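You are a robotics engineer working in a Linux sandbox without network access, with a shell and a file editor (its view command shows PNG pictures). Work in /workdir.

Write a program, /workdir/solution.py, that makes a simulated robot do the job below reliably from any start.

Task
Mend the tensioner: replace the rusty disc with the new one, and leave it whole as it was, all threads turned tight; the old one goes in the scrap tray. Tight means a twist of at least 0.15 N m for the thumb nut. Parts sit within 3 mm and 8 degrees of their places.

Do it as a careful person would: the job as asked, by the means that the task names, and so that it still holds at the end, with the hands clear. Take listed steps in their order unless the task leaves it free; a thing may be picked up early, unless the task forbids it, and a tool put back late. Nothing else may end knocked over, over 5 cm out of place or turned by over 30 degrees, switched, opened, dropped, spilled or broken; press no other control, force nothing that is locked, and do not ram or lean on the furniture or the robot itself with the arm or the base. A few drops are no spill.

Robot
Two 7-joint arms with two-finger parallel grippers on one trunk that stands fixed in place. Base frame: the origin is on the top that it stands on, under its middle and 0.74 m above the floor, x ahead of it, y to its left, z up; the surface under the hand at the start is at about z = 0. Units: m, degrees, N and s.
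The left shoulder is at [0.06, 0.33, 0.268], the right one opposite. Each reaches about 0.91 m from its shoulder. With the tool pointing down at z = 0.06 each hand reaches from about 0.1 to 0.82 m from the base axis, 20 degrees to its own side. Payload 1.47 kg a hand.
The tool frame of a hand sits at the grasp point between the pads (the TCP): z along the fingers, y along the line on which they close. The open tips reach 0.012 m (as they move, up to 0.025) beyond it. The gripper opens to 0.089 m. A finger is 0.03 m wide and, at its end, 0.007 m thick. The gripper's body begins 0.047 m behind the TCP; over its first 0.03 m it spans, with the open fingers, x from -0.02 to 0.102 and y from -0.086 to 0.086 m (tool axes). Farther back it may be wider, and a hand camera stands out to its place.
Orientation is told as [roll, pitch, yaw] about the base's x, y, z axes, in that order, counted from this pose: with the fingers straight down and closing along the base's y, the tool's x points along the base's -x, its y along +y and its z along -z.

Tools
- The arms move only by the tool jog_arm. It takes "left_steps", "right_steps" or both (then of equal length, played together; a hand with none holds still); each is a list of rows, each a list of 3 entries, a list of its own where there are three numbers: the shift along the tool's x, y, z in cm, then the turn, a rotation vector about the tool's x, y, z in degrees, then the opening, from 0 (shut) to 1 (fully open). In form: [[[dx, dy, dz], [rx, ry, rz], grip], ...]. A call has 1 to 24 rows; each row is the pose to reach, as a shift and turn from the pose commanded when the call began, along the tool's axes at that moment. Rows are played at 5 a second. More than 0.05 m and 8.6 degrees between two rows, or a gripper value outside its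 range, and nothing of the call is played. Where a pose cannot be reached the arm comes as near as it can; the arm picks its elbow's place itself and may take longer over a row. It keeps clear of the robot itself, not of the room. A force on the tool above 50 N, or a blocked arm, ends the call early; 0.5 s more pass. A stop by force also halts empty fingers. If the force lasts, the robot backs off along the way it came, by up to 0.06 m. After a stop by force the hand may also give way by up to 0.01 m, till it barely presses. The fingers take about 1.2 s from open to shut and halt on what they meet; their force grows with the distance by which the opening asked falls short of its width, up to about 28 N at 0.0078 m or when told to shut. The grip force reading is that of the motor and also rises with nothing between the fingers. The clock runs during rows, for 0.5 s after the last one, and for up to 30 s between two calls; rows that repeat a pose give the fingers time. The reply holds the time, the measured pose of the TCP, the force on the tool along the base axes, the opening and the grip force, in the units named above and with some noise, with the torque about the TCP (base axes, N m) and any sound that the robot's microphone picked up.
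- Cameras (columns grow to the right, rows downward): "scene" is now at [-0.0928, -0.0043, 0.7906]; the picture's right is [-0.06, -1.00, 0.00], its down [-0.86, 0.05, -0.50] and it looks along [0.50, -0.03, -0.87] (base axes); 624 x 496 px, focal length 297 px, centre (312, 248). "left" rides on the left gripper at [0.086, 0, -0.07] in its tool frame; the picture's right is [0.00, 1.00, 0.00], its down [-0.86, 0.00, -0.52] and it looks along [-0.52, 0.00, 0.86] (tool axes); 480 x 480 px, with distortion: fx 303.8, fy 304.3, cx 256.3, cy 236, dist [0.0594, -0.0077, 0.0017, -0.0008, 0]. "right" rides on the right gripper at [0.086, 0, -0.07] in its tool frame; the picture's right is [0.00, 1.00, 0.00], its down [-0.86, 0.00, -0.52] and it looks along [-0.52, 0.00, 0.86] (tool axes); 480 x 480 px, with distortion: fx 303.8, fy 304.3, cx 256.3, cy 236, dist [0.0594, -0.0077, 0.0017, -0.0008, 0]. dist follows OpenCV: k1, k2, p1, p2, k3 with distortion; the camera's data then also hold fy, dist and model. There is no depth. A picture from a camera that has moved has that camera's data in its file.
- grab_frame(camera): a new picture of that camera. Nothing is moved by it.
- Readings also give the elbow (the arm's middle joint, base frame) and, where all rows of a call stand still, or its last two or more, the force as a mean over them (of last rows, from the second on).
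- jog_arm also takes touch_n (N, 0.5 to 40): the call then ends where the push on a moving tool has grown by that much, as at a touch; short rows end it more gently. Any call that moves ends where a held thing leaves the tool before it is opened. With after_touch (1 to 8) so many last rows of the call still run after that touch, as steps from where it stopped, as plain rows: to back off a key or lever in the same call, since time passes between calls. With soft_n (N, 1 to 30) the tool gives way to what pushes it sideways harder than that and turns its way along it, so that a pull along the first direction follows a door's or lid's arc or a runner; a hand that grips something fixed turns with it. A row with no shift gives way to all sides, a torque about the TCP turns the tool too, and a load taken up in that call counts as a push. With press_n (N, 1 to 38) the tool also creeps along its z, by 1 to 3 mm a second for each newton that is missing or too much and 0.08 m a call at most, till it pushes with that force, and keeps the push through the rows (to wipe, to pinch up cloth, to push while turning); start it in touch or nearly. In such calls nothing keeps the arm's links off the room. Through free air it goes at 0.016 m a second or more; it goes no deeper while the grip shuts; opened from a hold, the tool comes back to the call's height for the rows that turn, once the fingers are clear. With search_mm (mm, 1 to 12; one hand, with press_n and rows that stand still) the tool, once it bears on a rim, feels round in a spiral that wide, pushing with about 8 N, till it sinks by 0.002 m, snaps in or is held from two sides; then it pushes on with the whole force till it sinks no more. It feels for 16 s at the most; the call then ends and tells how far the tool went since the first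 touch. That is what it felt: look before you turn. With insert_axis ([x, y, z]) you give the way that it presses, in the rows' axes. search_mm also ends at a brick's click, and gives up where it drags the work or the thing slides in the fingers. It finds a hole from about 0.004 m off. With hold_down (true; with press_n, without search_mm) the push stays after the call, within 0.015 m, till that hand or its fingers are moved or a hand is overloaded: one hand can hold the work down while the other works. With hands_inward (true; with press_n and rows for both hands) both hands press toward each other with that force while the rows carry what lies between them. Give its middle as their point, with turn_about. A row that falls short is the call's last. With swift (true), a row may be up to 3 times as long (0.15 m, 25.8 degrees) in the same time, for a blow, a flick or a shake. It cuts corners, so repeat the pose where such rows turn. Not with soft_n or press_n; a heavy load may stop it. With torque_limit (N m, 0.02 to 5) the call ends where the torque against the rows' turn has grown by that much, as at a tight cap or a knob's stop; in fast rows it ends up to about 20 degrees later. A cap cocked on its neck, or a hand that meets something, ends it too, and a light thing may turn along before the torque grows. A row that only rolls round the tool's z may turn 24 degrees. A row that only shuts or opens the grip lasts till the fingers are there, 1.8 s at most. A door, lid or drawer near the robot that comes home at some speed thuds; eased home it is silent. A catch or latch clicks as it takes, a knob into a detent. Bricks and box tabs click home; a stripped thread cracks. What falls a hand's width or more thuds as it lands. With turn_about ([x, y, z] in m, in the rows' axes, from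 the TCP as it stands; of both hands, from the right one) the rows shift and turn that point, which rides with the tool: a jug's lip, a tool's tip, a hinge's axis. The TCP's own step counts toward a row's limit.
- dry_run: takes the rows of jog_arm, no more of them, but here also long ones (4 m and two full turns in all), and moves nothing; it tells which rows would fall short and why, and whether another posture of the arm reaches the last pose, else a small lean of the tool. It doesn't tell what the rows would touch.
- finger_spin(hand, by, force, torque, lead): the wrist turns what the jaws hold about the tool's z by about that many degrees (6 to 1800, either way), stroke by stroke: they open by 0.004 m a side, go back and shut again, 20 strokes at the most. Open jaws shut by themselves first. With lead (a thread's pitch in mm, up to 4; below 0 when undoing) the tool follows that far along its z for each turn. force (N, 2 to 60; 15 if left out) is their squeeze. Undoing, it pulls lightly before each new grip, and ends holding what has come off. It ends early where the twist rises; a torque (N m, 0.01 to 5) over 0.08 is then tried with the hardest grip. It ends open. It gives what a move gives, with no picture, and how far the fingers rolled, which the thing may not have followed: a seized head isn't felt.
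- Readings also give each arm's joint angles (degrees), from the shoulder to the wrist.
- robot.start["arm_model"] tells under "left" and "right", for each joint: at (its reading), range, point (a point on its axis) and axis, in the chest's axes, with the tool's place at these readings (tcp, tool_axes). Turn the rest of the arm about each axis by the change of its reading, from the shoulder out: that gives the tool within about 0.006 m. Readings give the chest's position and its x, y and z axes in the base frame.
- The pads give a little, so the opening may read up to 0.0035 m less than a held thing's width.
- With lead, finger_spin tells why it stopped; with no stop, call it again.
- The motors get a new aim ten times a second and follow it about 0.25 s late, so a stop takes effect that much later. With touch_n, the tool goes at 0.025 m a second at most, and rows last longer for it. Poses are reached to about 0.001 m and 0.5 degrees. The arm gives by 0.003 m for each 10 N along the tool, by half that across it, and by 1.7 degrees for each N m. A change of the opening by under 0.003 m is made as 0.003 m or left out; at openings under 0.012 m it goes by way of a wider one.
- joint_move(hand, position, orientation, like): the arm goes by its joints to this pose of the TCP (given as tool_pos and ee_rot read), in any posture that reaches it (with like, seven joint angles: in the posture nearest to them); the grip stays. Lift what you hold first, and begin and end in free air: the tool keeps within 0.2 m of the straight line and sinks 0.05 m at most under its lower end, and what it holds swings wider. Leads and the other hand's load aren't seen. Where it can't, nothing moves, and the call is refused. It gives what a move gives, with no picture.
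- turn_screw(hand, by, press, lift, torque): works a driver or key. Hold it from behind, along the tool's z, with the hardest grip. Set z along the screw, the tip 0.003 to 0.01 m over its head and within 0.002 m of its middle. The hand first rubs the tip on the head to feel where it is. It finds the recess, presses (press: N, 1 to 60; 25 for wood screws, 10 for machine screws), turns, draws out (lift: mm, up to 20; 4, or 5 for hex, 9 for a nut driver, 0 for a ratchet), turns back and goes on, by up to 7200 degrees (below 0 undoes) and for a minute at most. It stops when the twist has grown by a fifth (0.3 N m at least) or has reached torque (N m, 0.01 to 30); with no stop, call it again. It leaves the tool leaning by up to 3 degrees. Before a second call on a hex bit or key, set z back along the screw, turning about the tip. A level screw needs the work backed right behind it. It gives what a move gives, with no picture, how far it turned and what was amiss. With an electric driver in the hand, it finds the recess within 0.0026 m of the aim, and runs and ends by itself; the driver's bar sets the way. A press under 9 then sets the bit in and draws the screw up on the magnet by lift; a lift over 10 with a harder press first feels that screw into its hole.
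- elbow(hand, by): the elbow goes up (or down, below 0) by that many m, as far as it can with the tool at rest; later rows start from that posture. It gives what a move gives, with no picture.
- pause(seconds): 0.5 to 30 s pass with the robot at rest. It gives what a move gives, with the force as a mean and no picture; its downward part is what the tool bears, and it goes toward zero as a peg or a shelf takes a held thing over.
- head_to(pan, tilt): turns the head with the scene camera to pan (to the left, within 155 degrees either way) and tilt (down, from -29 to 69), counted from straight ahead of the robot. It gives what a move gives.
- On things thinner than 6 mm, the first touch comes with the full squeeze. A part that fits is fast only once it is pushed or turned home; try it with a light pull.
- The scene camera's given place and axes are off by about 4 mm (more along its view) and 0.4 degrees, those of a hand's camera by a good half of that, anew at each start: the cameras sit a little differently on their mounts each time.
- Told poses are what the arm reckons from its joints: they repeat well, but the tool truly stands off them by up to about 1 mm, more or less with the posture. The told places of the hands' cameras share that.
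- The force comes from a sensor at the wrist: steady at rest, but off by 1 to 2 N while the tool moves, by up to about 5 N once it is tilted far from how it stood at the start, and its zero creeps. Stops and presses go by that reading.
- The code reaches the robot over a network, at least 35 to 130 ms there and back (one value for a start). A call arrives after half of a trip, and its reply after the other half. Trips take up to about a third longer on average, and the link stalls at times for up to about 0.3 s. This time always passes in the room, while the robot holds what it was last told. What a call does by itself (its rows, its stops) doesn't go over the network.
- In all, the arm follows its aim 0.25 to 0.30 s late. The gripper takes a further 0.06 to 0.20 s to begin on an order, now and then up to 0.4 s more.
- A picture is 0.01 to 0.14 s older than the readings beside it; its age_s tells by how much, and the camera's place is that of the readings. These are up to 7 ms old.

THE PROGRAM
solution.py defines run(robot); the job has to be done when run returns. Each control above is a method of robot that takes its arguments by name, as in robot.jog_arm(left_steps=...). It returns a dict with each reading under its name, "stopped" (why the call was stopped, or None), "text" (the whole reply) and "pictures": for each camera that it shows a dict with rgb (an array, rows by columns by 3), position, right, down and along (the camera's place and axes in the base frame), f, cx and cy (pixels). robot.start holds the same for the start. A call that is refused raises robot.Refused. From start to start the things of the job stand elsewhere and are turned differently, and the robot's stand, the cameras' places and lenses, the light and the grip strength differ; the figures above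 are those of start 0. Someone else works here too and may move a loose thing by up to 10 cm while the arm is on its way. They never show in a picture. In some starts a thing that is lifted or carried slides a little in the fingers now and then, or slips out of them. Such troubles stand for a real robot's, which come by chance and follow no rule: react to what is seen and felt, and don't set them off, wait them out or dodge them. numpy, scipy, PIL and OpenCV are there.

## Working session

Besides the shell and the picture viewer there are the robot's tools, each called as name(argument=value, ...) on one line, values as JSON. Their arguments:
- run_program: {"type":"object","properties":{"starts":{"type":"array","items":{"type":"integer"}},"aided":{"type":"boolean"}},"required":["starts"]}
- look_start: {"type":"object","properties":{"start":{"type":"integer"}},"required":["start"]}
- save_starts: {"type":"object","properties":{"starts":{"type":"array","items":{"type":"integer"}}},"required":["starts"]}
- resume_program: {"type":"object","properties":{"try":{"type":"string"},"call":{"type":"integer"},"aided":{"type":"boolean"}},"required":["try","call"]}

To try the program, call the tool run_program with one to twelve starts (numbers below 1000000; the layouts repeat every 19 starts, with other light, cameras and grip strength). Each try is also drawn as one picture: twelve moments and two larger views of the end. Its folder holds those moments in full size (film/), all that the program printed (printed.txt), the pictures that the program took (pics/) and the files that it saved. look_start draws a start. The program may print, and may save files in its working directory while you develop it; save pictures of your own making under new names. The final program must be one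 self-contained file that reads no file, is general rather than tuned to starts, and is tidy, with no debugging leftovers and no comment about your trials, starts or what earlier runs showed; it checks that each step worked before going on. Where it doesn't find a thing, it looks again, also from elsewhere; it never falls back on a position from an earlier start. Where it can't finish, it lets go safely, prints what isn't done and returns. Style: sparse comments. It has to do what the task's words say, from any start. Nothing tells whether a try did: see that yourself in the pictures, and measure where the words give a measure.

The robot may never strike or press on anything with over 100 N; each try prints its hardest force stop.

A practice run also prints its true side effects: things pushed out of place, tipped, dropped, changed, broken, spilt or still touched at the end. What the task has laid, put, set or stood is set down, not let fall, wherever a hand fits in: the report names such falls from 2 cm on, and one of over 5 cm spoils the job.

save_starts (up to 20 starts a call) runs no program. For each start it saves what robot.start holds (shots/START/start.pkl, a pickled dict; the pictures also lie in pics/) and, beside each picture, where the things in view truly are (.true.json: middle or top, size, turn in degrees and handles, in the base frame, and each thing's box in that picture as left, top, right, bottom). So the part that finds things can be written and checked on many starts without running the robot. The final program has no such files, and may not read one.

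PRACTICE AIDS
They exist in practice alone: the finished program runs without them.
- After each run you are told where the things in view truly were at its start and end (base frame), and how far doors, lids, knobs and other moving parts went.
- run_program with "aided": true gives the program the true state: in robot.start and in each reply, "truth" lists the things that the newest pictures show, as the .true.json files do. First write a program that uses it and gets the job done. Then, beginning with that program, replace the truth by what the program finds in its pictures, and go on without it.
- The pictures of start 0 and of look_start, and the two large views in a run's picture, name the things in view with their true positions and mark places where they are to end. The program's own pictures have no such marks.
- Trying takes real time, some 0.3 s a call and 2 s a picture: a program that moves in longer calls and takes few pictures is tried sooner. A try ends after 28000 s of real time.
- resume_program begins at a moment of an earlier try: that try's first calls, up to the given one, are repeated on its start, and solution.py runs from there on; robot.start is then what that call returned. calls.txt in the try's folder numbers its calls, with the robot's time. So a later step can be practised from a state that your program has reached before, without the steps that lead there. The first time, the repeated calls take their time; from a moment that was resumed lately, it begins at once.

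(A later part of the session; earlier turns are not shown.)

run_program(starts=[1,2,3,4,5,6,7,8], aided=true)

```text
start 1: the program ran to its end; ended at 292 s after 199 calls; force stops 0; side effects: none; picture: runs/006_start1/film.png
truly, at the start (base frame, m): tensioner block middle [0.179, 0.044, 0.048], turned -75.0 degrees; new disc middle [0.316, 0.081, 0.019], turned -63.0 degrees; number ring middle [0.179, 0.044, 0.082], turned -75.0 degrees; thumb nut middle [0.179, 0.044, 0.093], turned -75.0 degrees; scrap tray top [0.298, -0.033, 0.004], turned -90.0 degrees; tensioner leaflet middle [0.599, 0.138, 0.133], turned -86.0 degrees; parts board middle [0.358, 0.257, 0.013], turned 0.0 degrees; short frame clamp middle [0.438, 0.412, 0.007], turned -102.0 degrees; scrap tray middle [0.298, -0.033, 0.009], turned -90.0 degrees; long frame clamp middle [0.298, 0.412, 0.007], turned -2.0 degrees; spare disc holder middle [0.316, 0.081, 0.013], turned -63.0 degrees; patchwork strip middle [0.453, 0.587, 0.027], turned -90.0 degrees; border frame middle [0.313, 0.587, 0.018], turned -90.0 degrees
truly, at the end (base frame, m): tensioner block middle [0.179, 0.044, 0.048], turned -75.0 degrees; new disc middle [0.179, 0.044, 0.052], turned -56.0 degrees; spring cup middle [0.18, 0.044, 0.059], turned -76.0 degrees; number ring middle [0.179, 0.044, 0.082], turned -76.0 degrees; thumb nut middle [0.179, 0.044, 0.093], turned -167.0 degrees; rusty disc middle [0.299, -0.033, 0.007], turned -76.0 degrees; scrap tray top [0.298, -0.033, 0.004], turned -90.0 degrees; spare disc holder middle [0.315, 0.082, 0.013], turned -63.0 degrees; scrap tray middle [0.298, -0.033, 0.009], turned -90.0 degrees; parts board middle [0.358, 0.257, 0.013],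 turned 0.0 degrees; long frame clamp middle [0.298, 0.412, 0.007], turned -2.0 degrees; tensioner leaflet middle [0.599, 0.138, 0.133], turned -86.0 degrees
4 131] gap 0.0317 | rusty disc [179  45 108] y-75 t0
  145 over tray [299 -32 131] gap 0.0317 | rusty disc [299 -32 108] y-76 t0
  151 tray [297 -33 135] gap 0.0436 | rusty disc [299 -33   7] y-76 t0
  153 high new disc [316  82 135] gap 0.0469 | 
  154 before new disc [316  82  70] gap 0.0469 | 
  158 held new disc [316  82 132] gap 0.0317 | new disc [315  82 109] y-62 t3
  159 over new disc [179  45 131] gap 0.0317 | new disc [178  45 109] y-62 t3
      >> 174.0 ['the left tool went since the first touch: [-0.0006, -0.001, -0.0018]', 'stopped in row 4 (left hand): it sank and bears again, or is held from two sides; the commanded pose is now the measured one']
  176 on new disc [179  44 135] gap 0.044 | new disc [179  43  53] y-56 t0
  178 high spring cup [291 160 135] gap 0.0387 | 
  180 before spring cup [290 160  60] gap 0.0387 | 
  186 over spring cup [178  44 133] gap 0.0249 | cup [179  44 111] y-76 t0; spring [178  45 119] y-76 t0
  194 on spring cup [179  45 135] gap 0.0367 | cup [179  44  60] y-76 t0; spring [179  45  68] y-76 t0
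  196 high number ring [231 171 135] gap 0.0488 | 
  197 before number ring [231 171  60] gap 0.0488 | 
  203 over number ring [179  44 132] gap 0.0352 | ring [178  44 110] y-76 t0
  209 on number ring [179  44 135] gap 0.0473 | ring [178  44  83] y-76 t0
  211 high thumb nut [201 -90 135] gap 0.0381 | 
  212 before thumb nut [202 -90  59] gap 0.0381 | 
  218 over thumb nut [179  44 133] gap 0.0224 | nut [179  45 109] y-47 t0
  224 nut set [179  43 123] gap 0.0224 | nut [179  44  99] y-167 t0
tighten [0.1793, 0.0434, 0.122] [-0.5, -0.4, 0.1] [-0.07, -0.07, -0.04] [0.2, 0.2, -10.0]
  227 first turn [179  43 122] gap 0.0224 | 
tighten [0.1782, 0.0437, 0.1217] [-3.6, -1.8, 1.1] [-0.01, 0.01, 0.01] [0.0, 0.1, -10.2]
tighten [0.1784, 0.0438, 0.1205] [-3.3, -2.4, 0.9] [0.05, -0.03, 0.0] [0.0, 0.2, -10.3]
tighten [0.1784, 0.044, 0.1194] [-3.4, -2.1, 1.5] [-0.01, 0.02, 0.01] [0.0, 0.2, -10.2]
tighten [0.1786, 0.0439, 0.1185] [-3.5, -2.0, 1.0] [0.0, 0.01, -0.02] [-0.1, 0.0, -10.2]
tighten [0.1785, 0.044, 0.1183] [-3.4, -1.9, 1.3] [0.03, -0.02, 0.01] [-0.1, 0.0, -10.3]
tighten [0.1784, 0.0438, 0.1171] [-3.6, -2.1, 1.0] [0.01, -0.02, 0.0] [0.0, 0.0, -10.3]
      >> 290.1 ['stopped in row 23 (left hand): the torque grew by the amount asked; the commanded pose is now the measured one']
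tighten [0.1787, 0.0438, 0.1163] [-0.8, -0.9, 0.6] [0.04, -0.08, 0.03] [0.0, 0.1, -10.0]
  292 end [178  44 135] gap 0.04 | nut [179  44  93] y-167 t0

start 2: the program ran to its end; ended at 309 s after 207 calls; force stops 0; side effects: none; picture: runs/006_start2/film.png
truly, at the start (base frame, m): tensioner block middle [0.396, 0.058, 0.048], turned -61.0 degrees; new disc middle [0.447, -0.103, 0.019], turned -93.0 degrees; spring cup middle [0.395, 0.058, 0.059], turned -61.0 degrees; number ring middle [0.395, 0.058, 0.082], turned -61.0 degrees; thumb nut middle [0.396, 0.058, 0.093], turned -61.0 degrees; rusty disc middle [0.395, 0.058, 0.053], turned -61.0 degrees; scrap tray top [0.298, -0.083, 0.004], turned -90.0 degrees; parts board middle [0.358, 0.207, 0.013], turned 0.0 degrees; spare disc holder middle [0.447, -0.103, 0.013], turned -93.0 degrees; short frame clamp middle [0.438, 0.362, 0.007], turned -102.0 degrees; scrap tray middle [0.298, -0.083, 0.009], turned -90.0 degrees; tensioner leaflet middle [0.618, 0.008, 0.133], turned -87.0 degrees; long frame clamp middle [0.298, 0.362, 0.007], turned -2.0 degrees; patchwork strip middle [0.453, 0.537, 0.027], turned -90.0 degrees; border frame middle [0.313, 0.537, 0.018], turned -90.0 degrees
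truly, at the end (base frame, m): tensioner block middle [0.395, 0.058, 0.048], turned -61.0 degrees; new disc middle [0.394, 0.058, 0.052], turned -91.0 degrees; spring cup middle [0.394, 0.058, 0.059], turned -61.0 degrees; number ring middle [0.394, 0.058, 0.082], turned -62.0 degrees; thumb nut middle [0.395, 0.058, 0.093], turned -146.0 degrees; rusty disc middle [0.298, -0.082, 0.007], turned -60.0 degrees; scrap tray top [0.298, -0.083, 0.004], turned -90.0 degrees; parts board middle [0.358, 0.207, 0.013], turned 0.0 degrees; spare disc holder middle [0.447, -0.103, 0.013], turned -93.0 degrees; scrap tray middle [0.298, -0.083, 0.009], turned -90.0 degrees; tensioner leaflet middle [0.618, 0.008, 0.133], turned -87.0 degrees; short frame clamp middle [0.438, 0.362, 0.007], turned -102.0 degrees; long frame clamp middle [0.298, 0.362, 0.007], turned -2.0 degrees
82   7] y-60 t0
  152 high new disc [ 448 -104  135] gap 0.0444 | 
  154 before new disc [ 447 -103   69] gap 0.0444 | 
  158 held new disc [ 447 -103  131] gap 0.0316 | new disc [ 448 -103  109] y-93 t0
  159 over new disc [395  58 131] gap 0.0316 | new disc [396  58 109] y-93 t0
      >> 172.8 ['the left tool went since the first touch: [-0.0019, 0.0003, -0.0003]', 'stopped in row 4 (left hand): it sank and bears again, or is held from two sides; the commanded pose is now the measured one']
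  175 on new disc [395  58 136] gap 0.0437 | new disc [394  58  53] y-91 t0
  177 high spring cup [230   0 136] gap 0.0384 | 
  179 before spring cup [230   0  60] gap 0.0384 | 
  185 over spring cup [396  58 133] gap 0.0244 | cup [395  58 111] y-60 t0; spring [395  58 119] y-60 t0
  193 on spring cup [395  59 135] gap 0.0376 | cup [395  58  60] y-60 t0; spring [395  58  68] y-60 t0
  194 high number ring [279 130 134] gap 0.0496 | 
  196 before number ring [280 129  60] gap 0.0496 | 
  202 over number ring [395  59 132] gap 0.0348 | ring [395  59 111] y-61 t0
  208 on number ring [394  58 136] gap 0.0468 | ring [395  58  83] y-61 t0
  210 high thumb nut [258  60 134] gap 0.0379 | 
  211 before thumb nut [258  60  60] gap 0.0379 | 
  217 over thumb nut [395  59 132] gap 0.0223 | nut [396  59 112] y-47 t0
  223 nut set [395  59 119] gap 0.0223 | nut [395  58 100] y-167 t0
tighten [0.3941, 0.058, 0.1193] [0.4, -0.4, -2.2] [0.03, 0.01, 0.0] [0.0, -0.1, -9.6]
  226 first turn [394  58 119] gap 0.0223 | 
tighten [0.3949, 0.0582, 0.1199] [0.1, 0.0, -0.1] [0.02, -0.01, 0.01] [-0.1, -0.1, -9.9]
tighten [0.3949, 0.0581, 0.1188] [0.1, -0.2, -0.1] [0.04, -0.03, 0.02] [0.0, 0.0, -9.9]
tighten [0.3951, 0.0578, 0.1182] [2.6, -0.3, -0.2] [0.04, -0.01, 0.04] [0.1, -0.1, -10.1]
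tighten [0.3949, 0.058, 0.1173] [2.4, -0.4, -0.1] [0.05, -0.03, 0.03] [0.0, 0.0, -10.1]
tighten [0.3951, 0.0579, 0.1164] [3.1, -0.8, -0.3] [0.09, 0.0, 0.03] [-0.1, -0.2, -10.2]
tighten [0.3952, 0.0582, 0.1162] [2.4, -0.2, -0.2] [0.13, -0.06, -0.01] [0.0, 0.0, -10.1]
tighten [0.395, 0.058, 0.1149] [-0.3, 0.1, -0.2] [0.0, -0.05, 0.01] [-0.1, 0.0, -10.1]
tighten [0.3949, 0.058, 0.114] [-0.3, 0.1, -0.2] [0.0, -0.05, -0.01] [-0.1, 0.0, -9.8]
      >> 306.5 ['stopped in row 8 (left hand): the torque grew by the amount asked; the commanded pose is now the measured one']
tighten [0.3948, 0.058, 0.1141] [-0.2, 0.3, 0.2] [0.02, -0.08, -0.3] [0.0, 0.1, -167.5]
  309 end [395  58 135] gap 0.04 | nut [395  58  93] y-146 t0

start 3: the program ran to its end; ended at 295 s after 204 calls; force stops 0; side effects: none; picture: runs/006_start3/film.png
truly, at the start (base frame, m): tensioner block middle [0.328, 0.053, 0.048], turned -122.0 degrees; new disc middle [0.368, -0.12, 0.019], turned -80.0 degrees; spring cup middle [0.328, 0.053, 0.059], turned -122.0 degrees; number ring middle [0.328, 0.053, 0.082], turned -122.0 degrees; thumb nut middle [0.328, 0.053, 0.093], turned -122.0 degrees; rusty disc middle [0.328, 0.053, 0.053], turned -122.0 degrees; scrap tray top [0.248, -0.083, 0.004], turned -90.0 degrees; parts board middle [0.308, 0.207, 0.013], turned 0.0 degrees; tensioner leaflet middle [0.566, -0.018, 0.133], turned -87.0 degrees; spare disc holder middle [0.368, -0.12, 0.013], turned -80.0 degrees; short frame clamp middle [0.388, 0.362, 0.007], turned -102.0 degrees; scrap tray middle [0.248, -0.083, 0.009], turned -90.0 degrees; long frame clamp middle [0.248, 0.362, 0.007], turned -2.0 degrees; patchwork strip middle [0.403, 0.537, 0.027], turned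 -90.0 degrees
truly, at the end (base frame, m): tensioner block middle [0.328, 0.053, 0.048], turned -122.0 degrees; new disc middle [0.328, 0.053, 0.052], turned -83.0 degrees; spring cup middle [0.327, 0.052, 0.059], turned -122.0 degrees; number ring middle [0.328, 0.052, 0.082], turned -122.0 degrees; thumb nut middle [0.328, 0.053, 0.093], turned 102.0 degrees; rusty disc middle [0.248, -0.083, 0.007], turned -122.0 degrees; scrap tray top [0.248, -0.083, 0.004], turned -90.0 degrees; parts board middle [0.308, 0.207, 0.013], turned 0.0 degrees; scrap tray middle [0.248, -0.083, 0.009], turned -90.0 degrees; spare disc holder middle [0.368, -0.12, 0.013], turned -80.0 degrees; tensioner leaflet middle [0.566, -0.018, 0.133], turned -87.0 degrees; short frame clamp middle [0.388, 0.362, 0.007], turned -102.0 degrees; long frame clamp middle [0.248, 0.362, 0.007], turned -2.0 degrees
368 -120  131] gap 0.0312 | new disc [ 368 -120  109] y-81 t0
  154 over new disc [328  54 131] gap 0.0312 | new disc [329  54 109] y-81 t0
      >> 166.9 ['the left tool went since the first touch: [-0.0008, -0.0005, -0.0003]', 'stopped in row 4 (left hand): it sank and bears again, or is held from two sides; the commanded pose is now the measured one']
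  169 on new disc [328  54 136] gap 0.0445 | new disc [327  52  53] y-83 t0
  171 high spring cup [430 -40 135] gap 0.0393 | 
  172 before spring cup [430 -40  60] gap 0.0393 | 
  178 over spring cup [328  53 133] gap 0.0248 | cup [328  53 111] y-122 t0; spring [328  53 119] y-122 t0
      >> 190.6 ['the left tool went since the first touch: [-0.001, -0.001, 0.0]', 'stopped in row 4 (left hand): it sank and bears again, or is held from two sides; the commanded pose is now the measured one']
  193 on spring cup [328  53 135] gap 0.0368 | cup [328  52  60] y-122 t0; spring [328  52  68] y-122 t0
  194 high number ring [210 120 135] gap 0.0488 | 
  196 before number ring [210 120  60] gap 0.0484 | 
  201 over number ring [328  53 132] gap 0.0348 | ring [329  53 110] y-122 t0
  208 on number ring [328  53 135] gap 0.0468 | ring [329  52  83] y-122 t0
  209 high thumb nut [200  10 135] gap 0.038 | 
  210 before thumb nut [200  10  60] gap 0.038 | 
  216 over thumb nut [328  54 133] gap 0.0224 | nut [328  54 111] y-92 t0
  222 nut set [328  53 120] gap 0.0224 | nut [328  53  99] y147 t0
tighten [0.3275, 0.053, 0.1197] [0.5, -0.1, -3.2] [-0.04, -0.05, 0.01] [0.0, 0.0, -10.0]
  225 first turn [328  53 120] gap 0.0224 | 
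tighten [0.3276, 0.053, 0.1193] [-0.1, 0.2, -0.2] [-0.02, -0.03, 0.02] [0.0, 0.1, -10.3]
tighten [0.3276, 0.0527, 0.1184] [-0.2, 0.0, -0.2] [0.02, -0.03, -0.01] [0.1, 0.2, -10.0]
tighten [0.3272, 0.0529, 0.1175] [-2.8, -1.0, 0.4] [0.01, -0.04, 0.02] [-0.1, 0.0, -10.5]
tighten [0.3278, 0.0527, 0.1175] [-0.1, 0.1, -0.5] [-0.01, -0.02, -0.03] [0.0, 0.0, -10.2]
tighten [0.3275, 0.0528, 0.1165] [-0.3, -0.3, -0.2] [-0.01, -0.06, 0.02] [0.1, 0.0, -10.2]
tighten [0.3279, 0.0529, 0.1151] [0.1, 0.0, -0.4] [0.02, -0.03, -0.03] [0.0, 0.2, -10.2]
tighten [0.3278, 0.0529, 0.1147] [-0.1, 0.0, -0.2] [0.01, -0.03, 0.01] [-0.1, 0.1, -10.4]
      >> 292.9 ['stopped in row 5 (left hand): the torque grew by the amount asked; the commanded pose is now the measured one']
tighten [0.3281, 0.0528, 0.1142] [-0.7, -0.1, -0.2] [0.01, -0.05, -0.3] [0.0, 0.0, -145.0]
  295 end [329  54 135] gap 0.04 | nut [328  53  93] y102 t0

start 4: the program ran to its end; ended at 302 s after 204 calls; force stops 0; side effects: none; picture: runs/006_start4/film.png
truly, at the start (base frame, m): tensioner block middle [0.344, 0.1, 0.048], turned -120.0 degrees; new disc middle [0.404, -0.091, 0.019], turned -56.0 degrees; number ring middle [0.344, 0.1, 0.082], turned -120.0 degrees; thumb nut middle [0.344, 0.1, 0.093], turned -120.0 degrees; scrap tray top [0.298, -0.033, 0.004], turned -90.0 degrees; spare disc holder middle [0.404, -0.091, 0.013], turned -56.0 degrees; short frame clamp middle [0.438, 0.412, 0.007], turned -102.0 degrees; parts board middle [0.358, 0.257, 0.013], turned 0.0 degrees; tensioner leaflet middle [0.622, 0.14, 0.133], turned -90.0 degrees; long frame clamp middle [0.298, 0.412, 0.007], turned -2.0 degrees; scrap tray middle [0.298, -0.033, 0.009], turned -90.0 degrees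; patchwork strip middle [0.453, 0.587, 0.027], turned -90.0 degrees; border frame middle [0.313, 0.587, 0.018], turned -90.0 degrees
truly, at the end (base frame, m): tensioner block middle [0.344, 0.1, 0.048], turned -120.0 degrees; new disc middle [0.344, 0.099, 0.052], turned -54.0 degrees; spring cup middle [0.344, 0.099, 0.059], turned -119.0 degrees; number ring middle [0.344, 0.1, 0.082], turned -116.0 degrees; thumb nut middle [0.344, 0.1, 0.093], turned 27.0 degrees; rusty disc middle [0.297, -0.032, 0.007], turned -118.0 degrees; scrap tray top [0.298, -0.033, 0.004], turned -90.0 degrees; scrap tray middle [0.298, -0.033, 0.009], turned -90.0 degrees; parts board middle [0.358, 0.257, 0.013], turned 0.0 degrees; spare disc holder middle [0.404, -0.09, 0.013], turned -56.0 degrees; tensioner leaflet middle [0.622, 0.14, 0.133], turned -90.0 degrees; long frame clamp middle [0.298, 0.412, 0.007], turned -2.0 degrees; short frame clamp middle [0.438, 0.412, 0.007], turned -102.0 degrees
403 -90 132] gap 0.0308 | new disc [404 -89 109] y-55 t0
  157 over new disc [343 101 131] gap 0.0308 | new disc [344 102 108] y-55 t0
      >> 169.9 ['the left tool went since the first touch: [-0.0011, -0.0007, -0.0001]', 'stopped in row 4 (left hand): it sank and bears again, or is held from two sides; the commanded pose is now the measured one']
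  172 on new disc [344 100 135] gap 0.044 | new disc [343 100  53] y-55 t0
  174 high spring cup [461  28 135] gap 0.0392 | 
  175 before spring cup [460  29  61] gap 0.0392 | 
  181 over spring cup [344 100 132] gap 0.0244 | cup [344 100 110] y-120 t0; spring [344 100 118] y-120 t0
      >> 193.2 ['the left tool went since the first touch: [-0.0012, 0.0, 0.0]', 'stopped in row 4 (left hand): it sank and bears again, or is held from two sides; the commanded pose is now the measured one']
  196 on spring cup [344 101 135] gap 0.0376 | cup [343 100  60] y-118 t0; spring [343 100  68] y-118 t0
  197 high number ring [461 169 135] gap 0.0496 | 
  198 before number ring [460 169  60] gap 0.0496 | 
  204 over number ring [343 100 132] gap 0.0344 | ring [344 100 111] y-116 t0
  211 on number ring [344 100 136] gap 0.0476 | ring [344 100  83] y-116 t0
  212 high thumb nut [210 123 136] gap 0.0384 | 
  214 before thumb nut [210 123  60] gap 0.0384 | 
  219 over thumb nut [344 100 133] gap 0.0224 | nut [344 101 112] y-93 t0
  225 nut set [344 100 122] gap 0.0224 | nut [344 100 101] y147 t0
tighten [0.3435, 0.1, 0.1207] [-3.1, 0.1, 1.4] [0.01, -0.02, 0.01] [-0.1, 0.1, -10.5]
  228 first turn [344 100 121] gap 0.0224 | nut [344 100  98] y-123 t0
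tighten [0.3436, 0.1, 0.1202] [0.1, -0.1, 0.2] [0.05, 0.01, -0.02] [-0.1, -0.1, -10.3]
tighten [0.3436, 0.1001, 0.1194] [-2.7, -0.1, 0.7] [0.03, 0.0, 0.02] [0.0, 0.0, -10.5]
tighten [0.3437, 0.1, 0.1185] [-0.1, -0.1, 0.2] [0.03, 0.01, 0.01] [-0.1, -0.1, -10.4]
tighten [0.3433, 0.1, 0.1179] [-3.0, 0.6, 0.7] [-0.06, 0.01, 0.01] [-0.1, 0.0, -10.5]
tighten [0.3438, 0.0998, 0.1176] [-1.0, 0.4, 3.1] [0.05, 0.01, 0.02] [0.0, -0.1, -10.5]
tighten [0.3437, 0.0998, 0.1157] [-0.1, -0.2, 0.1] [0.08, 0.01, 0.02] [0.0, -0.1, -10.2]
tighten [0.3434, 0.0999, 0.1158] [-3.0, -0.2, 1.1] [-0.01, -0.05, 0.02] [-0.2, 0.1, -10.3]
      >> 299.8 ['stopped in row 12 (left hand): the torque grew by the amount asked; the commanded pose is now the measured one']
tighten [0.3442, 0.0997, 0.1146] [0.1, 0.0, 0.4] [-0.02, 0.03, -0.26] [-0.1, 0.1, 139.6]
  302 end [344 100 135] gap 0.04 | nut [344 100  93] y27 t0

start 5: the program ran to its end; ended at 310 s after 200 calls; force stops 0; side effects: none; picture: runs/006_start5/film.png
truly, at the start (base frame, m): tensioner block middle [0.313, 0.057, 0.048], turned -93.0 degrees; new disc middle [0.358, -0.127, 0.019], turned -84.0 degrees; spring cup middle [0.313, 0.057, 0.059], turned -93.0 degrees; number ring middle [0.313, 0.057, 0.082], turned -93.0 degrees; thumb nut middle [0.313, 0.057, 0.093], turned -93.0 degrees; rusty disc middle [0.313, 0.057, 0.053], turned -93.0 degrees; scrap tray top [0.248, -0.083, 0.004], turned -90.0 degrees; tensioner leaflet middle [0.55, 0.059, 0.133], turned -91.0 degrees; spare disc holder middle [0.358, -0.127, 0.013], turned -84.0 degrees; parts board middle [0.308, 0.207, 0.013], turned 0.0 degrees; scrap tray middle [0.248, -0.083, 0.009], turned -90.0 degrees; short frame clamp middle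 [0.388, 0.362, 0.007], turned -102.0 degrees; long frame clamp middle [0.248, 0.362, 0.007], turned -2.0 degrees; patchwork strip middle [0.403, 0.537, 0.027], turned -90.0 degrees
truly, at the end (base frame, m): 
410 -41  13] y-92 t0
  140 before rusty disc [314  58 135] gap 0.0455 | 
  144 held rusty disc [314  58 131] gap 0.0315 | rusty disc [314  58 109] y-92 t0
  146 over tray [248 -82 132] gap 0.0315 | rusty disc [248 -81 109] y-92 t0
  153 tray [248 -82 135] gap 0.0444 | rusty disc [249 -82   7] y-92 t0
  155 high new disc [ 356 -128  135] gap 0.0444 | 
  156 before new disc [ 357 -127   70] gap 0.0444 | 
      >> 159.9 ['stopped in row 3 (left hand): the held thing left the tool; the commanded pose is now the measured one']
  160 held new disc [ 356 -127  132] gap 0.0 | new disc [361 -71   4] y26 t176
  162 over new disc [312  57 131] gap 0.0 | 
      >> 182.6 ['the left tool went since the first touch: [-0.0001, -0.0009, 0.0]']
  185 on new disc [312  58 132] gap 0.0439 | 
  187 high spring cup [410 -42 132] gap 0.0389 | 
  188 before spring cup [409 -41  57] gap 0.0389 | 
  195 over spring cup [312  57 129] gap 0.0248 | 
  203 on spring cup [312  57 132] gap 0.0368 | 
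  205 high number ring [181  91 131] gap 0.0488 | 
  206 before number ring [181  91  56] gap 0.0488 | 
  213 over number ring [312  57 129] gap 0.0345 | 
      >> 222.9 ['the left tool went since the first touch: [0.0008, 0.0011, 0.0]', 'stopped in row 4 (left hand): it sank and bears again, or is held from two sides; the commanded pose is now the measured one']
  225 on number ring [313  57 135] gap 0.0476 | 
  228 high thumb nut [180  28 135] gap 0.0384 | 
  229 before thumb nut [180  29  60] gap 0.0384 | 
  236 over thumb nut [313  57 133] gap 0.0223 | 
  242 nut set [313  57 119] gap 0.0223 | 
tighten [0.3137, 0.0571, 0.1188] [1.7, 0.4, -0.7] [-0.01, -0.09, 0.02] [0.1, -0.1, -9.9]
  245 first turn [314  57 119] gap 0.0223 | 
tighten [0.3135, 0.0571, 0.118] [2.5, 0.8, -0.1] [0.0, -0.1, 0.02] [0.1, -0.2, -10.2]
tighten [0.3138, 0.0569, 0.117] [2.1, 0.3, -0.1] [0.02, -0.07, 0.01] [0.2, -0.2, -10.0]
tighten [0.3133, 0.0573, 0.1167] [-0.6, 0.1, 0.3] [0.02, -0.11, 0.01] [0.0, 0.0, -10.0]
tighten [0.314, 0.057, 0.1155] [1.8, 0.8, 0.1] [0.02, -0.09, 0.01] [0.1, -0.2, -10.3]
tighten [0.3137, 0.0572, 0.1152] [0.1, 0.4, 0.2] [0.05, -0.1, -0.03] [0.2, -0.1, -10.0]
tighten [0.3134, 0.0572, 0.114] [-0.5, 0.4, 0.0] [0.0, -0.1, -0.02] [0.1, -0.2, -9.9]
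      >> 307.8 ['stopped in row 23 (left hand): the torque grew by the amount asked; the commanded pose is now the measured one']
tighten [0.3132, 0.0572, 0.1135] [-0.7, 0.3, 0.2] [0.03, -0.15, -0.21] [0.2, -0.1, -7.9]
  310 end [313  57 135] gap 0.04 |

start 6: the program ran to its end; ended at 301 s after 203 calls; force stops 2, the hardest at 50 N; side effects: none; picture: runs/006_start6/film.png
truly, at the start (base frame, m): tensioner block middle [0.303, 0.065, 0.048], turned -112.0 degrees; new disc middle [0.365, -0.103, 0.019], turned -127.0 degrees; spring cup middle [0.303, 0.065, 0.059], turned -112.0 degrees; number ring middle [0.303, 0.065, 0.082], turned -112.0 degrees; thumb nut middle [0.303, 0.065, 0.093], turned -112.0 degrees; rusty disc middle [0.303, 0.065, 0.053], turned -112.0 degrees; scrap tray top [0.248, -0.083, 0.004], turned -90.0 degrees; tensioner leaflet middle [0.569, -0.027, 0.133], turned -92.0 degrees; spare disc holder middle [0.365, -0.103, 0.013], turned -127.0 degrees; scrap tray middle [0.248, -0.083, 0.009], turned -90.0 degrees; parts board middle [0.308, 0.207, 0.013], turned 0.0 degrees; short frame clamp middle [0.388, 0.362, 0.007], turned -102.0 degrees; long frame clamp middle [0.248, 0.362, 0.007], turned -2.0 degrees; patchwork strip middle [0.403, 0.537, 0.027], turned -90.0 degrees
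truly, at the end (base frame, m): tensioner block middle [0.303, 0.066, 0.048], turned -113.0 degrees; new disc middle [0.303, 0.067, 0.053], turned -129.0 degrees; spring cup middle [0.303, 0.067, 0.06], turned -113.0 degrees; tension spring middle [0.302, 0.068, 0.068], turned -113.0 degrees; number ring middle [0.433, 0.026, 0.005], turned -112.0 degrees; thumb nut middle [0.303, 0.066, 0.093], turned -122.0 degrees; rusty disc middle [0.248, -0.084, 0.007], turned -113.0 degrees; scrap tray top [0.248, -0.083, 0.004], turned -90.0 degrees; parts board middle [0.308, 0.207, 0.013], turned 0.0 degrees; scrap tray middle [0.248, -0.083, 0.009], turned -90.0 degrees; spare disc holder middle [0.364, -0.103, 0.013], turned -127.0 degrees; tensioner leaflet middle [0.569, -0.027, 0.133], turned -92.0 degrees; long frame clamp middle [0.248, 0.362, 0.007], turned -2.0 degrees; short frame clamp middle [0.388, 0.362, 0.007], turned -102.0 degrees
 >> 236.0 ['stops so far: 2, the hardest at 50 N']
      >> 239.0 ['stops so far: 2, the hardest at 50 N']
      >> 240.2 ['stops so far: 2, the hardest at 50 N']
      >> 243.2 ['stops so far: 2, the hardest at 50 N']
tighten [0.3019, 0.066, 0.1182] [-5.2, -0.6, 1.9] [-0.2, 0.2, 0.03] [0.2, 0.2, -10.3]
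      >> 244.6 ['stops so far: 2, the hardest at 50 N']
      >> 247.6 ['stops so far: 2, the hardest at 50 N']
      >> 248.8 ['stops so far: 2, the hardest at 50 N']
      >> 251.8 ['stops so far: 2, the hardest at 50 N']
tighten [0.3019, 0.0661, 0.1177] [-2.9, -1.1, 1.2] [-0.07, 0.1, 0.03] [0.1, 0.2, -10.4]
      >> 252.8 ['stops so far: 2, the hardest at 50 N']
      >> 255.7 ['stops so far: 2, the hardest at 50 N']
      >> 257.1 ['stops so far: 2, the hardest at 50 N']
      >> 260.1 ['stops so far: 2, the hardest at 50 N']
tighten [0.3021, 0.0663, 0.1164] [-2.9, -1.8, 0.1] [-0.07, 0.07, 0.03] [0.0, 0.1, -10.1]
      >> 261.3 ['stops so far: 2, the hardest at 50 N']
      >> 264.3 ['stops so far: 2, the hardest at 50 N']
      >> 265.8 ['stops so far: 2, the hardest at 50 N']
      >> 268.8 ['stops so far: 2, the hardest at 50 N']
tighten [0.3029, 0.0659, 0.1163] [-2.8, -1.0, 1.2] [-0.07, 0.09, 0.02] [0.1, 0.2, -9.8]
      >> 270.0 ['stops so far: 2, the hardest at 50 N']
      >> 273.0 ['stops so far: 2, the hardest at 50 N']
      >> 274.4 ['stops so far: 2, the hardest at 50 N']
      >> 277.3 ['stops so far: 2, the hardest at 50 N']
tighten [0.3023, 0.066, 0.1156] [-2.8, -0.8, 1.3] [-0.03, 0.06, 0.03] [0.1, -0.1, -10.1]
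      >> 278.5 ['stops so far: 2, the hardest at 50 N']
      >> 281.5 ['stops so far: 2, the hardest at 50 N']
      >> 282.9 ['stops so far: 2, the hardest at 50 N']
      >> 288.1 ['stops so far: 2, the hardest at 50 N']
tighten [0.3024, 0.0659, 0.1142] [-3.3, -0.9, 1.0] [-0.06, 0.11, 0.03] [0.2, 0.3, -10.2]
      >> 289.7 ['stops so far: 2, the hardest at 50 N']
      >> 292.7 ['stops so far: 2, the hardest at 50 N']
      >> 293.9 ['stops so far: 2, the hardest at 50 N']
      >> 299.4 ['stops so far: 2, the hardest at 50 N', 'stopped in row 23 (left hand): the torque grew by the amount asked; the commanded pose is now the measured one']
tighten [0.3027, 0.0659, 0.1141] [0.2, -0.3, 0.3] [0.02, 0.09, -0.11] [0.0, 0.1, -9.4]
      >> 300.6 ['stops so far: 2, the hardest at 50 N']
      >> 301.4 ['stops so far: 2, the hardest at 50 N']
  301 end [303  67 135] gap 0.0397 | spring [302  68  68] y-113 t0; nut [303  66  93] y-122 t0

start 7: the program ran to its end; ended at 306 s after 204 calls; force stops 0; side effects: none; picture: runs/006_start7/film.png
truly, at the start (base frame, m): tensioner block middle [0.313, 0.128, 0.048], turned -56.0 degrees; new disc middle [0.387, -0.003, 0.019], turned -112.0 degrees; spring cup middle [0.313, 0.128, 0.059], turned -56.0 degrees; number ring middle [0.313, 0.128, 0.082], turned -56.0 degrees; thumb nut middle [0.313, 0.128, 0.093], turned -56.0 degrees; rusty disc middle [0.313, 0.128, 0.053], turned -56.0 degrees; scrap tray top [0.248, -0.033, 0.004], turned -90.0 degrees; short frame clamp middle [0.388, 0.412, 0.007], turned -102.0 degrees; tensioner leaflet middle [0.569, 0.118, 0.133], turned -90.0 degrees; parts board middle [0.308, 0.257, 0.013], turned 0.0 degrees; spare disc holder middle [0.387,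 -0.003, 0.013], turned -112.0 degrees; long frame clamp middle [0.248, 0.412, 0.007], turned -2.0 degrees; patchwork strip middle [0.403, 0.587, 0.027], turned -90.0 degrees; scrap tray middle [0.248, -0.033, 0.009], turned -90.0 degrees; border frame middle [0.263, 0.587, 0.018], turned -90.0 degrees
truly, at the end (base frame, m): tensioner block middle [0.313, 0.128, 0.048], turned -56.0 degrees; new disc middle [0.313, 0.128, 0.052], turned -114.0 degrees; spring cup middle [0.313, 0.127, 0.059], turned -56.0 degrees; number ring middle [0.312, 0.128, 0.082], turned -55.0 degrees; thumb nut middle [0.313, 0.128, 0.093], turned -78.0 degrees; rusty disc middle [0.247, -0.033, 0.007], turned -56.0 degrees; scrap tray top [0.248, -0.033, 0.004], turned -90.0 degrees; parts board middle [0.308, 0.257, 0.013], turned 0.0 degrees; spare disc holder middle [0.386, -0.003, 0.013], turned -112.0 degrees; scrap tray middle [0.248, -0.033, 0.009], turned -90.0 degrees; tensioner leaflet middle [0.569, 0.118, 0.133], turned -90.0 degrees; long frame clamp middle [0.248, 0.412, 0.007], turned -2.0 degrees; short frame clamp middle [0.388, 0.412, 0.007], turned -102.0 degrees
held new disc [386  -2 131] gap 0.0313 | new disc [387  -2 109] y-112 t0
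  162 over new disc [313 128 132] gap 0.0313 | new disc [313 128 109] y-112 t0
      >> 170.3 ['the left tool went since the first touch: [-0.0009, 0.0005, -0.0457]', 'stopped in row 4 (left hand): it sank and bears again, or is held from two sides; the commanded pose is now the measured one']
  173 on new disc [313 128 135] gap 0.0441 | new disc [313 128  53] y-113 t0
  175 high spring cup [389 -90 135] gap 0.0393 | 
  176 before spring cup [389 -90  60] gap 0.0393 | 
  182 over spring cup [313 128 132] gap 0.0239 | cup [313 128 110] y-55 t0; spring [313 128 119] y-56 t0
  190 on spring cup [313 129 135] gap 0.0376 | cup [313 128  60] y-56 t0; spring [314 127  68] y-56 t0
  192 high number ring [329 -68 134] gap 0.0496 | 
  194 before number ring [330 -68  60] gap 0.0496 | 
  200 over number ring [313 130 132] gap 0.034 | ring [313 130 110] y-55 t0
      >> 210.8 ['the left tool went since the first touch: [-0.0003, -0.0014, 0.0001]', 'stopped in row 4 (left hand): it sank and bears again, or is held from two sides; the commanded pose is now the measured one']
  213 on number ring [313 128 135] gap 0.0477 | ring [312 127  83] y-55 t0
  215 high thumb nut [180 100 134] gap 0.0384 | 
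  216 before thumb nut [181 100  60] gap 0.0384 | 
  222 over thumb nut [314 127 132] gap 0.0225 | nut [314 127 111] y-48 t0
  228 nut set [313 127 122] gap 0.0225 | nut [313 127 101] y-168 t0
tighten [0.3129, 0.1274, 0.1211] [-0.1, 2.5, -0.4] [0.09, -0.01, 0.0] [-0.1, 0.0, -9.9]
  231 first turn [313 127 121] gap 0.0225 | 
tighten [0.3133, 0.1274, 0.1204] [-1.8, 3.7, 0.6] [-0.06, 0.02, 0.02] [0.0, -0.2, -10.0]
tighten [0.3133, 0.1275, 0.1196] [-1.9, 3.6, 1.1] [-0.05, 0.02, 0.03] [0.0, -0.1, -10.1]
tighten [0.313, 0.1276, 0.1186] [-2.6, 2.8, 0.6] [-0.06, 0.03, 0.02] [0.0, -0.2, -9.8]
tighten [0.3136, 0.1273, 0.118] [-0.8, 3.5, 0.6] [-0.03, 0.01, 0.02] [0.1, -0.1, -10.3]
tighten [0.3133, 0.1273, 0.1175] [-1.1, 3.3, 0.6] [-0.01, 0.0, 0.02] [0.1, -0.1, -10.2]
tighten [0.3131, 0.1276, 0.1159] [-1.5, 3.4, 0.5] [-0.06, 0.03, 0.01] [-0.1, -0.2, -10.1]
tighten [0.3134, 0.1275, 0.1156] [-1.4, 2.9, 0.5] [-0.06, 0.01, 0.0] [0.0, -0.3, -9.8]
      >> 303.6 ['stopped in row 23 (left hand): the torque grew by the amount asked; the commanded pose is now the measured one']
tighten [0.3133, 0.1274, 0.1142] [-1.3, 2.0, 0.2] [-0.08, 0.05, 0.13] [0.1, -0.2, -9.9]
  306 end [313 128 135] gap 0.0397 | nut [313 128  93] y-78 t0

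start 8: the program ran to its end; ended at 245 s after 176 calls; force stops 0; side effects: none; picture: runs/006_start8/film.png
truly, at the start (base frame, m): tensioner block middle [0.315, 0.077, 0.048], turned -125.0 degrees; new disc middle [0.332, -0.051, 0.019], turned -74.0 degrees; spring cup middle [0.315, 0.077, 0.059], turned -125.0 degrees; number ring middle [0.315, 0.077, 0.082], turned -125.0 degrees; thumb nut middle [0.315, 0.077, 0.093], turned -125.0 degrees; rusty disc middle [0.315, 0.077, 0.053], turned -125.0 degrees; scrap tray top [0.198, -0.083, 0.004], turned -90.0 degrees; tensioner leaflet middle [0.519, 0.043, 0.133], turned -88.0 degrees; spare disc holder middle [0.332, -0.051, 0.013], turned -74.0 degrees; short frame clamp middle [0.338, 0.362, 0.007], turned -102.0 degrees; parts board middle [0.258, 0.207, 0.013], turned 0.0 degrees; scrap tray middle [0.198, -0.083, 0.009], turned -90.0 degrees; long frame clamp middle [0.198, 0.362, 0.007], turned -2.0 degrees; patchwork strip middle [0.353, 0.537, 0.027], turned -90.0 degrees; border frame middle [0.213, 0.537, 0.018], turned -90.0 degrees
truly, at the end (base frame, m): tensioner block middle [0.315, 0.077, 0.048], turned -125.0 degrees; new disc middle [0.315, 0.077, 0.052], turned -90.0 degrees; spring cup middle [0.315, 0.076, 0.064], turned 150.0 degrees; number ring middle [0.315, 0.076, 0.087], turned 49.0 degrees; thumb nut middle [0.315, 0.077, 0.098], turned -61.0 degrees; rusty disc middle [0.315, 0.076, 0.057], turned 150.0 degrees; scrap tray top [0.198, -0.083, 0.004], turned -90.0 degrees; spare disc holder middle [0.332, -0.051, 0.013], turned -74.0 degrees; parts board middle [0.258, 0.207, 0.013], turned 0.0 degrees; tensioner leaflet middle [0.519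, 0.043, 0.133], turned -88.0 degrees; scrap tray middle [0.198, -0.083, 0.009], turned -90.0 degrees; short frame clamp middle [0.338, 0.362, 0.007], turned -102.0 degrees; long frame clamp middle [0.198, 0.362, 0.007], turned -2.0 degrees
gap 0.0387 | 
  143 before rusty disc [316  78 135] gap 0.0459 | 
  147 held rusty disc [316  78 132] gap 0.0316 | cup [315  77 116] y-122 t0; spring [315  76 124] y-122 t0; rusty disc [315  77 109] y-125 t0
  149 over tray [198 -83 132] gap 0.0316 | cup [197 -84 116] y-123 t0; spring [197 -85 124] y-123 t0; rusty disc [197 -83 109] y-125 t0
  156 tray [198 -82 136] gap 0.0437 | cup [197 -83  14] y-123 t0; spring [197 -84  22] y-123 t0; rusty disc [197 -83   7] y-125 t0
  157 high new disc [333 -50 135] gap 0.0468 | 
  159 before new disc [333 -51  70] gap 0.0468 | 
  162 held new disc [332 -51 131] gap 0.0319 | new disc [332 -51 109] y-74 t0
  164 over new disc [316  77 131] gap 0.0319 | new disc [315  77 109] y-74 t0
      >> 173.2 ['the left tool went since the first touch: [-0.0011, 0.0, -0.045]', 'stopped in row 4 (left hand): it sank and bears again, or is held from two sides; the commanded pose is now the measured one']
  176 on new disc [315  77 135] gap 0.0437 | new disc [315  77  53] y-74 t0
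  178 high spring cup [197 -83 135] gap 0.0387 | 
  179 before spring cup [198 -84  61] gap 0.0387 | 
  186 over spring cup [315  77 133] gap 0.0316 | cup [315  77 117] y-123 t0; spring [315  76 126] y-122 t0; rusty disc [315  77 110] y-124 t0
  194 on spring cup [314  77 134] gap 0.0369 | cup [315  77  65] y-123 t0; spring [315  76  73] y-123 t0; rusty disc [315  77  58] y-124 t0
  195 high number ring [189  20 134] gap 0.0487 | 
  197 before number ring [190  21  60] gap 0.0487 | 
  203 over number ring [314  76 132] gap 0.0353 | ring [315  77 110] y-124 t0
      >> 212.2 ['the left tool went since the first touch: [-0.0008, 0.0009, 0.0]', 'stopped in row 4 (left hand): it sank and bears again, or is held from two sides; the commanded pose is now the measured one']
  214 on number ring [315  77 135] gap 0.0471 | ring [315  77  88] y-124 t0
  216 high thumb nut [181  81 134] gap 0.0381 | 
  217 before thumb nut [181  81  60] gap 0.0381 | 
  223 over thumb nut [315  78 133] gap 0.0223 | nut [316  77 109] y-92 t0
  229 nut set [315  77 125] gap 0.0245 | nut [315  77  99] y80 t0
tighten [0.3149, 0.0766, 0.1247] [0.2, 0.0, -0.1] [0.02, 0.02, 0.01] [-0.1, 0.1, -9.9]
  232 first turn [315  77 125] gap 0.0245 | 
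      >> 242.6 ['stopped in row 12 (left hand): the torque grew by the amount asked; the commanded pose is now the measured one']
tighten [0.3149, 0.0765, 0.1242] [-0.1, 0.4, 0.1] [-0.01, -0.02, -0.08] [0.1, -0.1, 6.4]
  245 end [315  77 136] gap 0.0397 |
```

```bash
cd /workdir; for s in 6 8; do echo == $s; grep -v -e 'stops so far' -e tighten -e ' cal ' runs/006_start$s/printed.txt | grep -e '| [a-z]' -e '>>' -e pull | cut -c1-190 | head -$((s==6?26:10)); done; grep -n -A1 -B1 -m3 'stopped in' runs/006_start6/printed.txt | cut -c1-250 | tail -8; echo; for s in 1 2 3 4 5 7; do grep -e 'held' -e 'low ' -e pull runs/006_start$s/printed.txt | cut -c1-120 | grep -v ' t0$' ; echo; done
```

```text
== 6
pull [-0.2, 0.2, 0.1] True 0.0002999999999999947
pull [0.0, 0.2, -0.2] False 0.003949999999999995
   96 held nut [303  65 135] gap 0.0223 | nut [303  65 114] y-92 t0
  100 low thumb nut [401 -30  36] gap 0.0223 | nut [400 -30  15] y-92 t0
  104 laid thumb nut [400 -30  60] gap 0.038 | nut [400 -30   6] y-92 t0
  110 held number ring [302  66 132] gap 0.0345 | ring [303  65 111] y-112 t0
  113 low number ring [430 120  34] gap 0.0345 | ring [431 120  13] y-112 t0
  117 laid number ring [430 120  60] gap 0.0487 | ring [430 120   5] y-112 t0
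  123 held spring cup [303  65 133] gap 0.0244 | cup [302  65 110] y-112 t0; spring [302  65 119] y-113 t0
  126 low spring cup [179 129  35] gap 0.0244 | cup [179 129  12] y-113 t0; spring [178 129  21] y-113 t0
  130 laid spring cup [180 130  60] gap 0.0397 | cup [179 129   5] y-113 t0; spring [179 130  13] y-113 t0
  137 held rusty disc [303  65 131] gap 0.0313 | rusty disc [303  65 108] y-113 t0
  139 over tray [249 -83 131] gap 0.0313 | rusty disc [248 -83 108] y-113 t0
  145 tray [248 -82 135] gap 0.0441 | rusty disc [248 -84   7] y-113 t0
  151 held new disc [ 364 -103  131] gap 0.0319 | new disc [ 365 -103  109] y-127 t0
  153 over new disc [303  66 131] gap 0.0319 | new disc [303  66 109] y-127 t0
  161 on new disc [303  66 135] gap 0.0441 | new disc [303  65  53] y-127 t0
  169 over spring cup [304  65 132] gap 0.0244 | cup [303  65 111] y-113 t0; spring [303  65 119] y-113 t0
  177 on spring cup [302  66 136] gap 0.0377 | cup [303  65  60] y-113 t0; spring [302  65  68] y-113 t0
  180 before number ring [430 120  60] gap 0.0496 | ring [431  40   5] y-109 t0
  186 over number ring [302  65 132] gap 0.0 | ring [433  26   5] y-112 t0
  217 over thumb nut [303  66 131] gap 0.0223 | nut [302  66 112] y-92 t0
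  222 nut set [303  66 121] gap 0.0223 | nut [304  67 102] y148 t1
  301 end [303  67 135] gap 0.0397 | spring [302  68  68] y-113 t0; nut [303  66  93] y-122 t0
== 8
pull [-0.7, -0.3, 0.1] True 0.0003999999999999976
pull [0.0, -0.3, -0.4] False 0.0038499999999999923
  102 held nut [316  78 135] gap 0.0223 | nut [315  77 114] y-92 t0
  105 low thumb nut [181  81  35] gap 0.0223 | nut [180  81  13] y-92 t0
  110 laid thumb nut [180  80  60] gap 0.0381 | nut [181  81   6] y-92 t0
  118 held number ring [315  77 132] gap 0.0353 | ring [315  77 110] y-125 t0
  121 low number ring [190  20  33] gap 0.0353 | ring [190  21  12] y-124 t0
  125 laid number ring [190  20  60] gap 0.0493 | ring [190  21   5] y-124 t0
      >> 132.5 ['stopped in row 1 (left hand): the held thing left the tool; the commanded pose is now the measured one']
  147 held rusty disc [316  78 132] gap 0.0316 | cup [315  77 116] y-122 t0; spring [315  76 124] y-122 t0; rusty disc [315  77 109] y-125 t0
--
73-      >> 181.5 ['stops so far: 1, the hardest at 50 N']
74:      >> 182.8 ['stops so far: 2, the hardest at 50 N', 'stopped in row 1 (left hand): the force on the tool passed its limit at 50 N (the readings are from after the stop); the commanded pose is now the measured one']
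75-      >> 184.2 ['stops so far: 2, the hardest at 50 N']
--
139-      >> 293.9 ['stops so far: 2, the hardest at 50 N']
140:      >> 299.4 ['stops so far: 2, the hardest at 50 N', 'stopped in row 23 (left hand): the torque grew by the amount asked; the commanded pose is now the measured one']
141-tighten [0.3027, 0.0659, 0.1141] [0.2, -0.3, 0.3] [0.02, 0.09, -0.11] [0.0, 0.1, -9.4]

pull [0.2, -0.4, -0.1] True 0.00010000000000000286
pull [-0.3, 0.1, -0.5] False 0.003949999999999995
  158 held new disc [316  82 132] gap 0.0317 | new disc [315  82 109] y-62 t3
      >> 174.0 ['the left tool went since the first touch: [-0.0006, -0.001, -0.0018]', 'stopped in row 4 (left hand): i

pull [-0.4, 0.0, -0.1] True 0.0005000000000000004
pull [-0.1, -0.2, -0.5] False 0.004049999999999998
      >> 172.8 ['the left tool went since the first touch: [-0.0019, 0.0003, -0.0003]', 'stopped in row 4 (left hand): i

pull [-0.2, 0.2, -0.4] True 0.0007999999999999952
pull [-0.1, 0.2, -0.7] False 0.0037499999999999895
      >> 166.9 ['the left tool went since the first touch: [-0.0008, -0.0005, -0.0003]', 'stopped in row 4 (left hand): 
      >> 190.6 ['the left tool went since the first touch: [-0.001, -0.001, 0.0]', 'stopped in row 4 (left hand): it san

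pull [-1.3, 0.0, -0.1] True 0.00019999999999999185
pull [0.4, -0.1, -0.3] False 0.0037499999999999895
      >> 169.9 ['the left tool went since the first touch: [-0.0011, -0.0007, -0.0001]', 'stopped in row 4 (left hand): 
      >> 193.2 ['the left tool went since the first touch: [-0.0012, 0.0, 0.0]', 'stopped in row 4 (left hand): it sank 

pull [-0.8, 1.4, -0.1] True 0.0
pull [-0.4, 0.1, -0.8] False 0.004349999999999993
  100 held nut [312  57 135] gap 0.0223 | nut [311  56 115] y-48 t1
  103 low thumb nut [179  29  35] gap 0.0223 | nut [178  29  14] y-48 t1
      >> 159.9 ['stopped in row 3 (left hand): the held thing left the tool; the commanded pose is now the measured one'
  160 held new disc [ 356 -127  132] gap 0.0 | new disc [361 -71   4] y26 t176
      >> 222.9 ['the left tool went since the first touch: [0.0008, 0.0011, 0.0]', 'stopped in row 4 (left hand): it san

pull [-0.2, -0.5, -0.1] True 0.0005999999999999894
pull [0.4, -0.2, -0.6] False 0.0037499999999999895
      >> 170.3 ['the left tool went since the first touch: [-0.0009, 0.0005, -0.0457]', 'stopped in row 4 (left hand): i
      >> 210.8 ['the left tool went since the first touch: [-0.0003, -0.0014, 0.0001]', 'stopped in row 4 (left hand): i
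```

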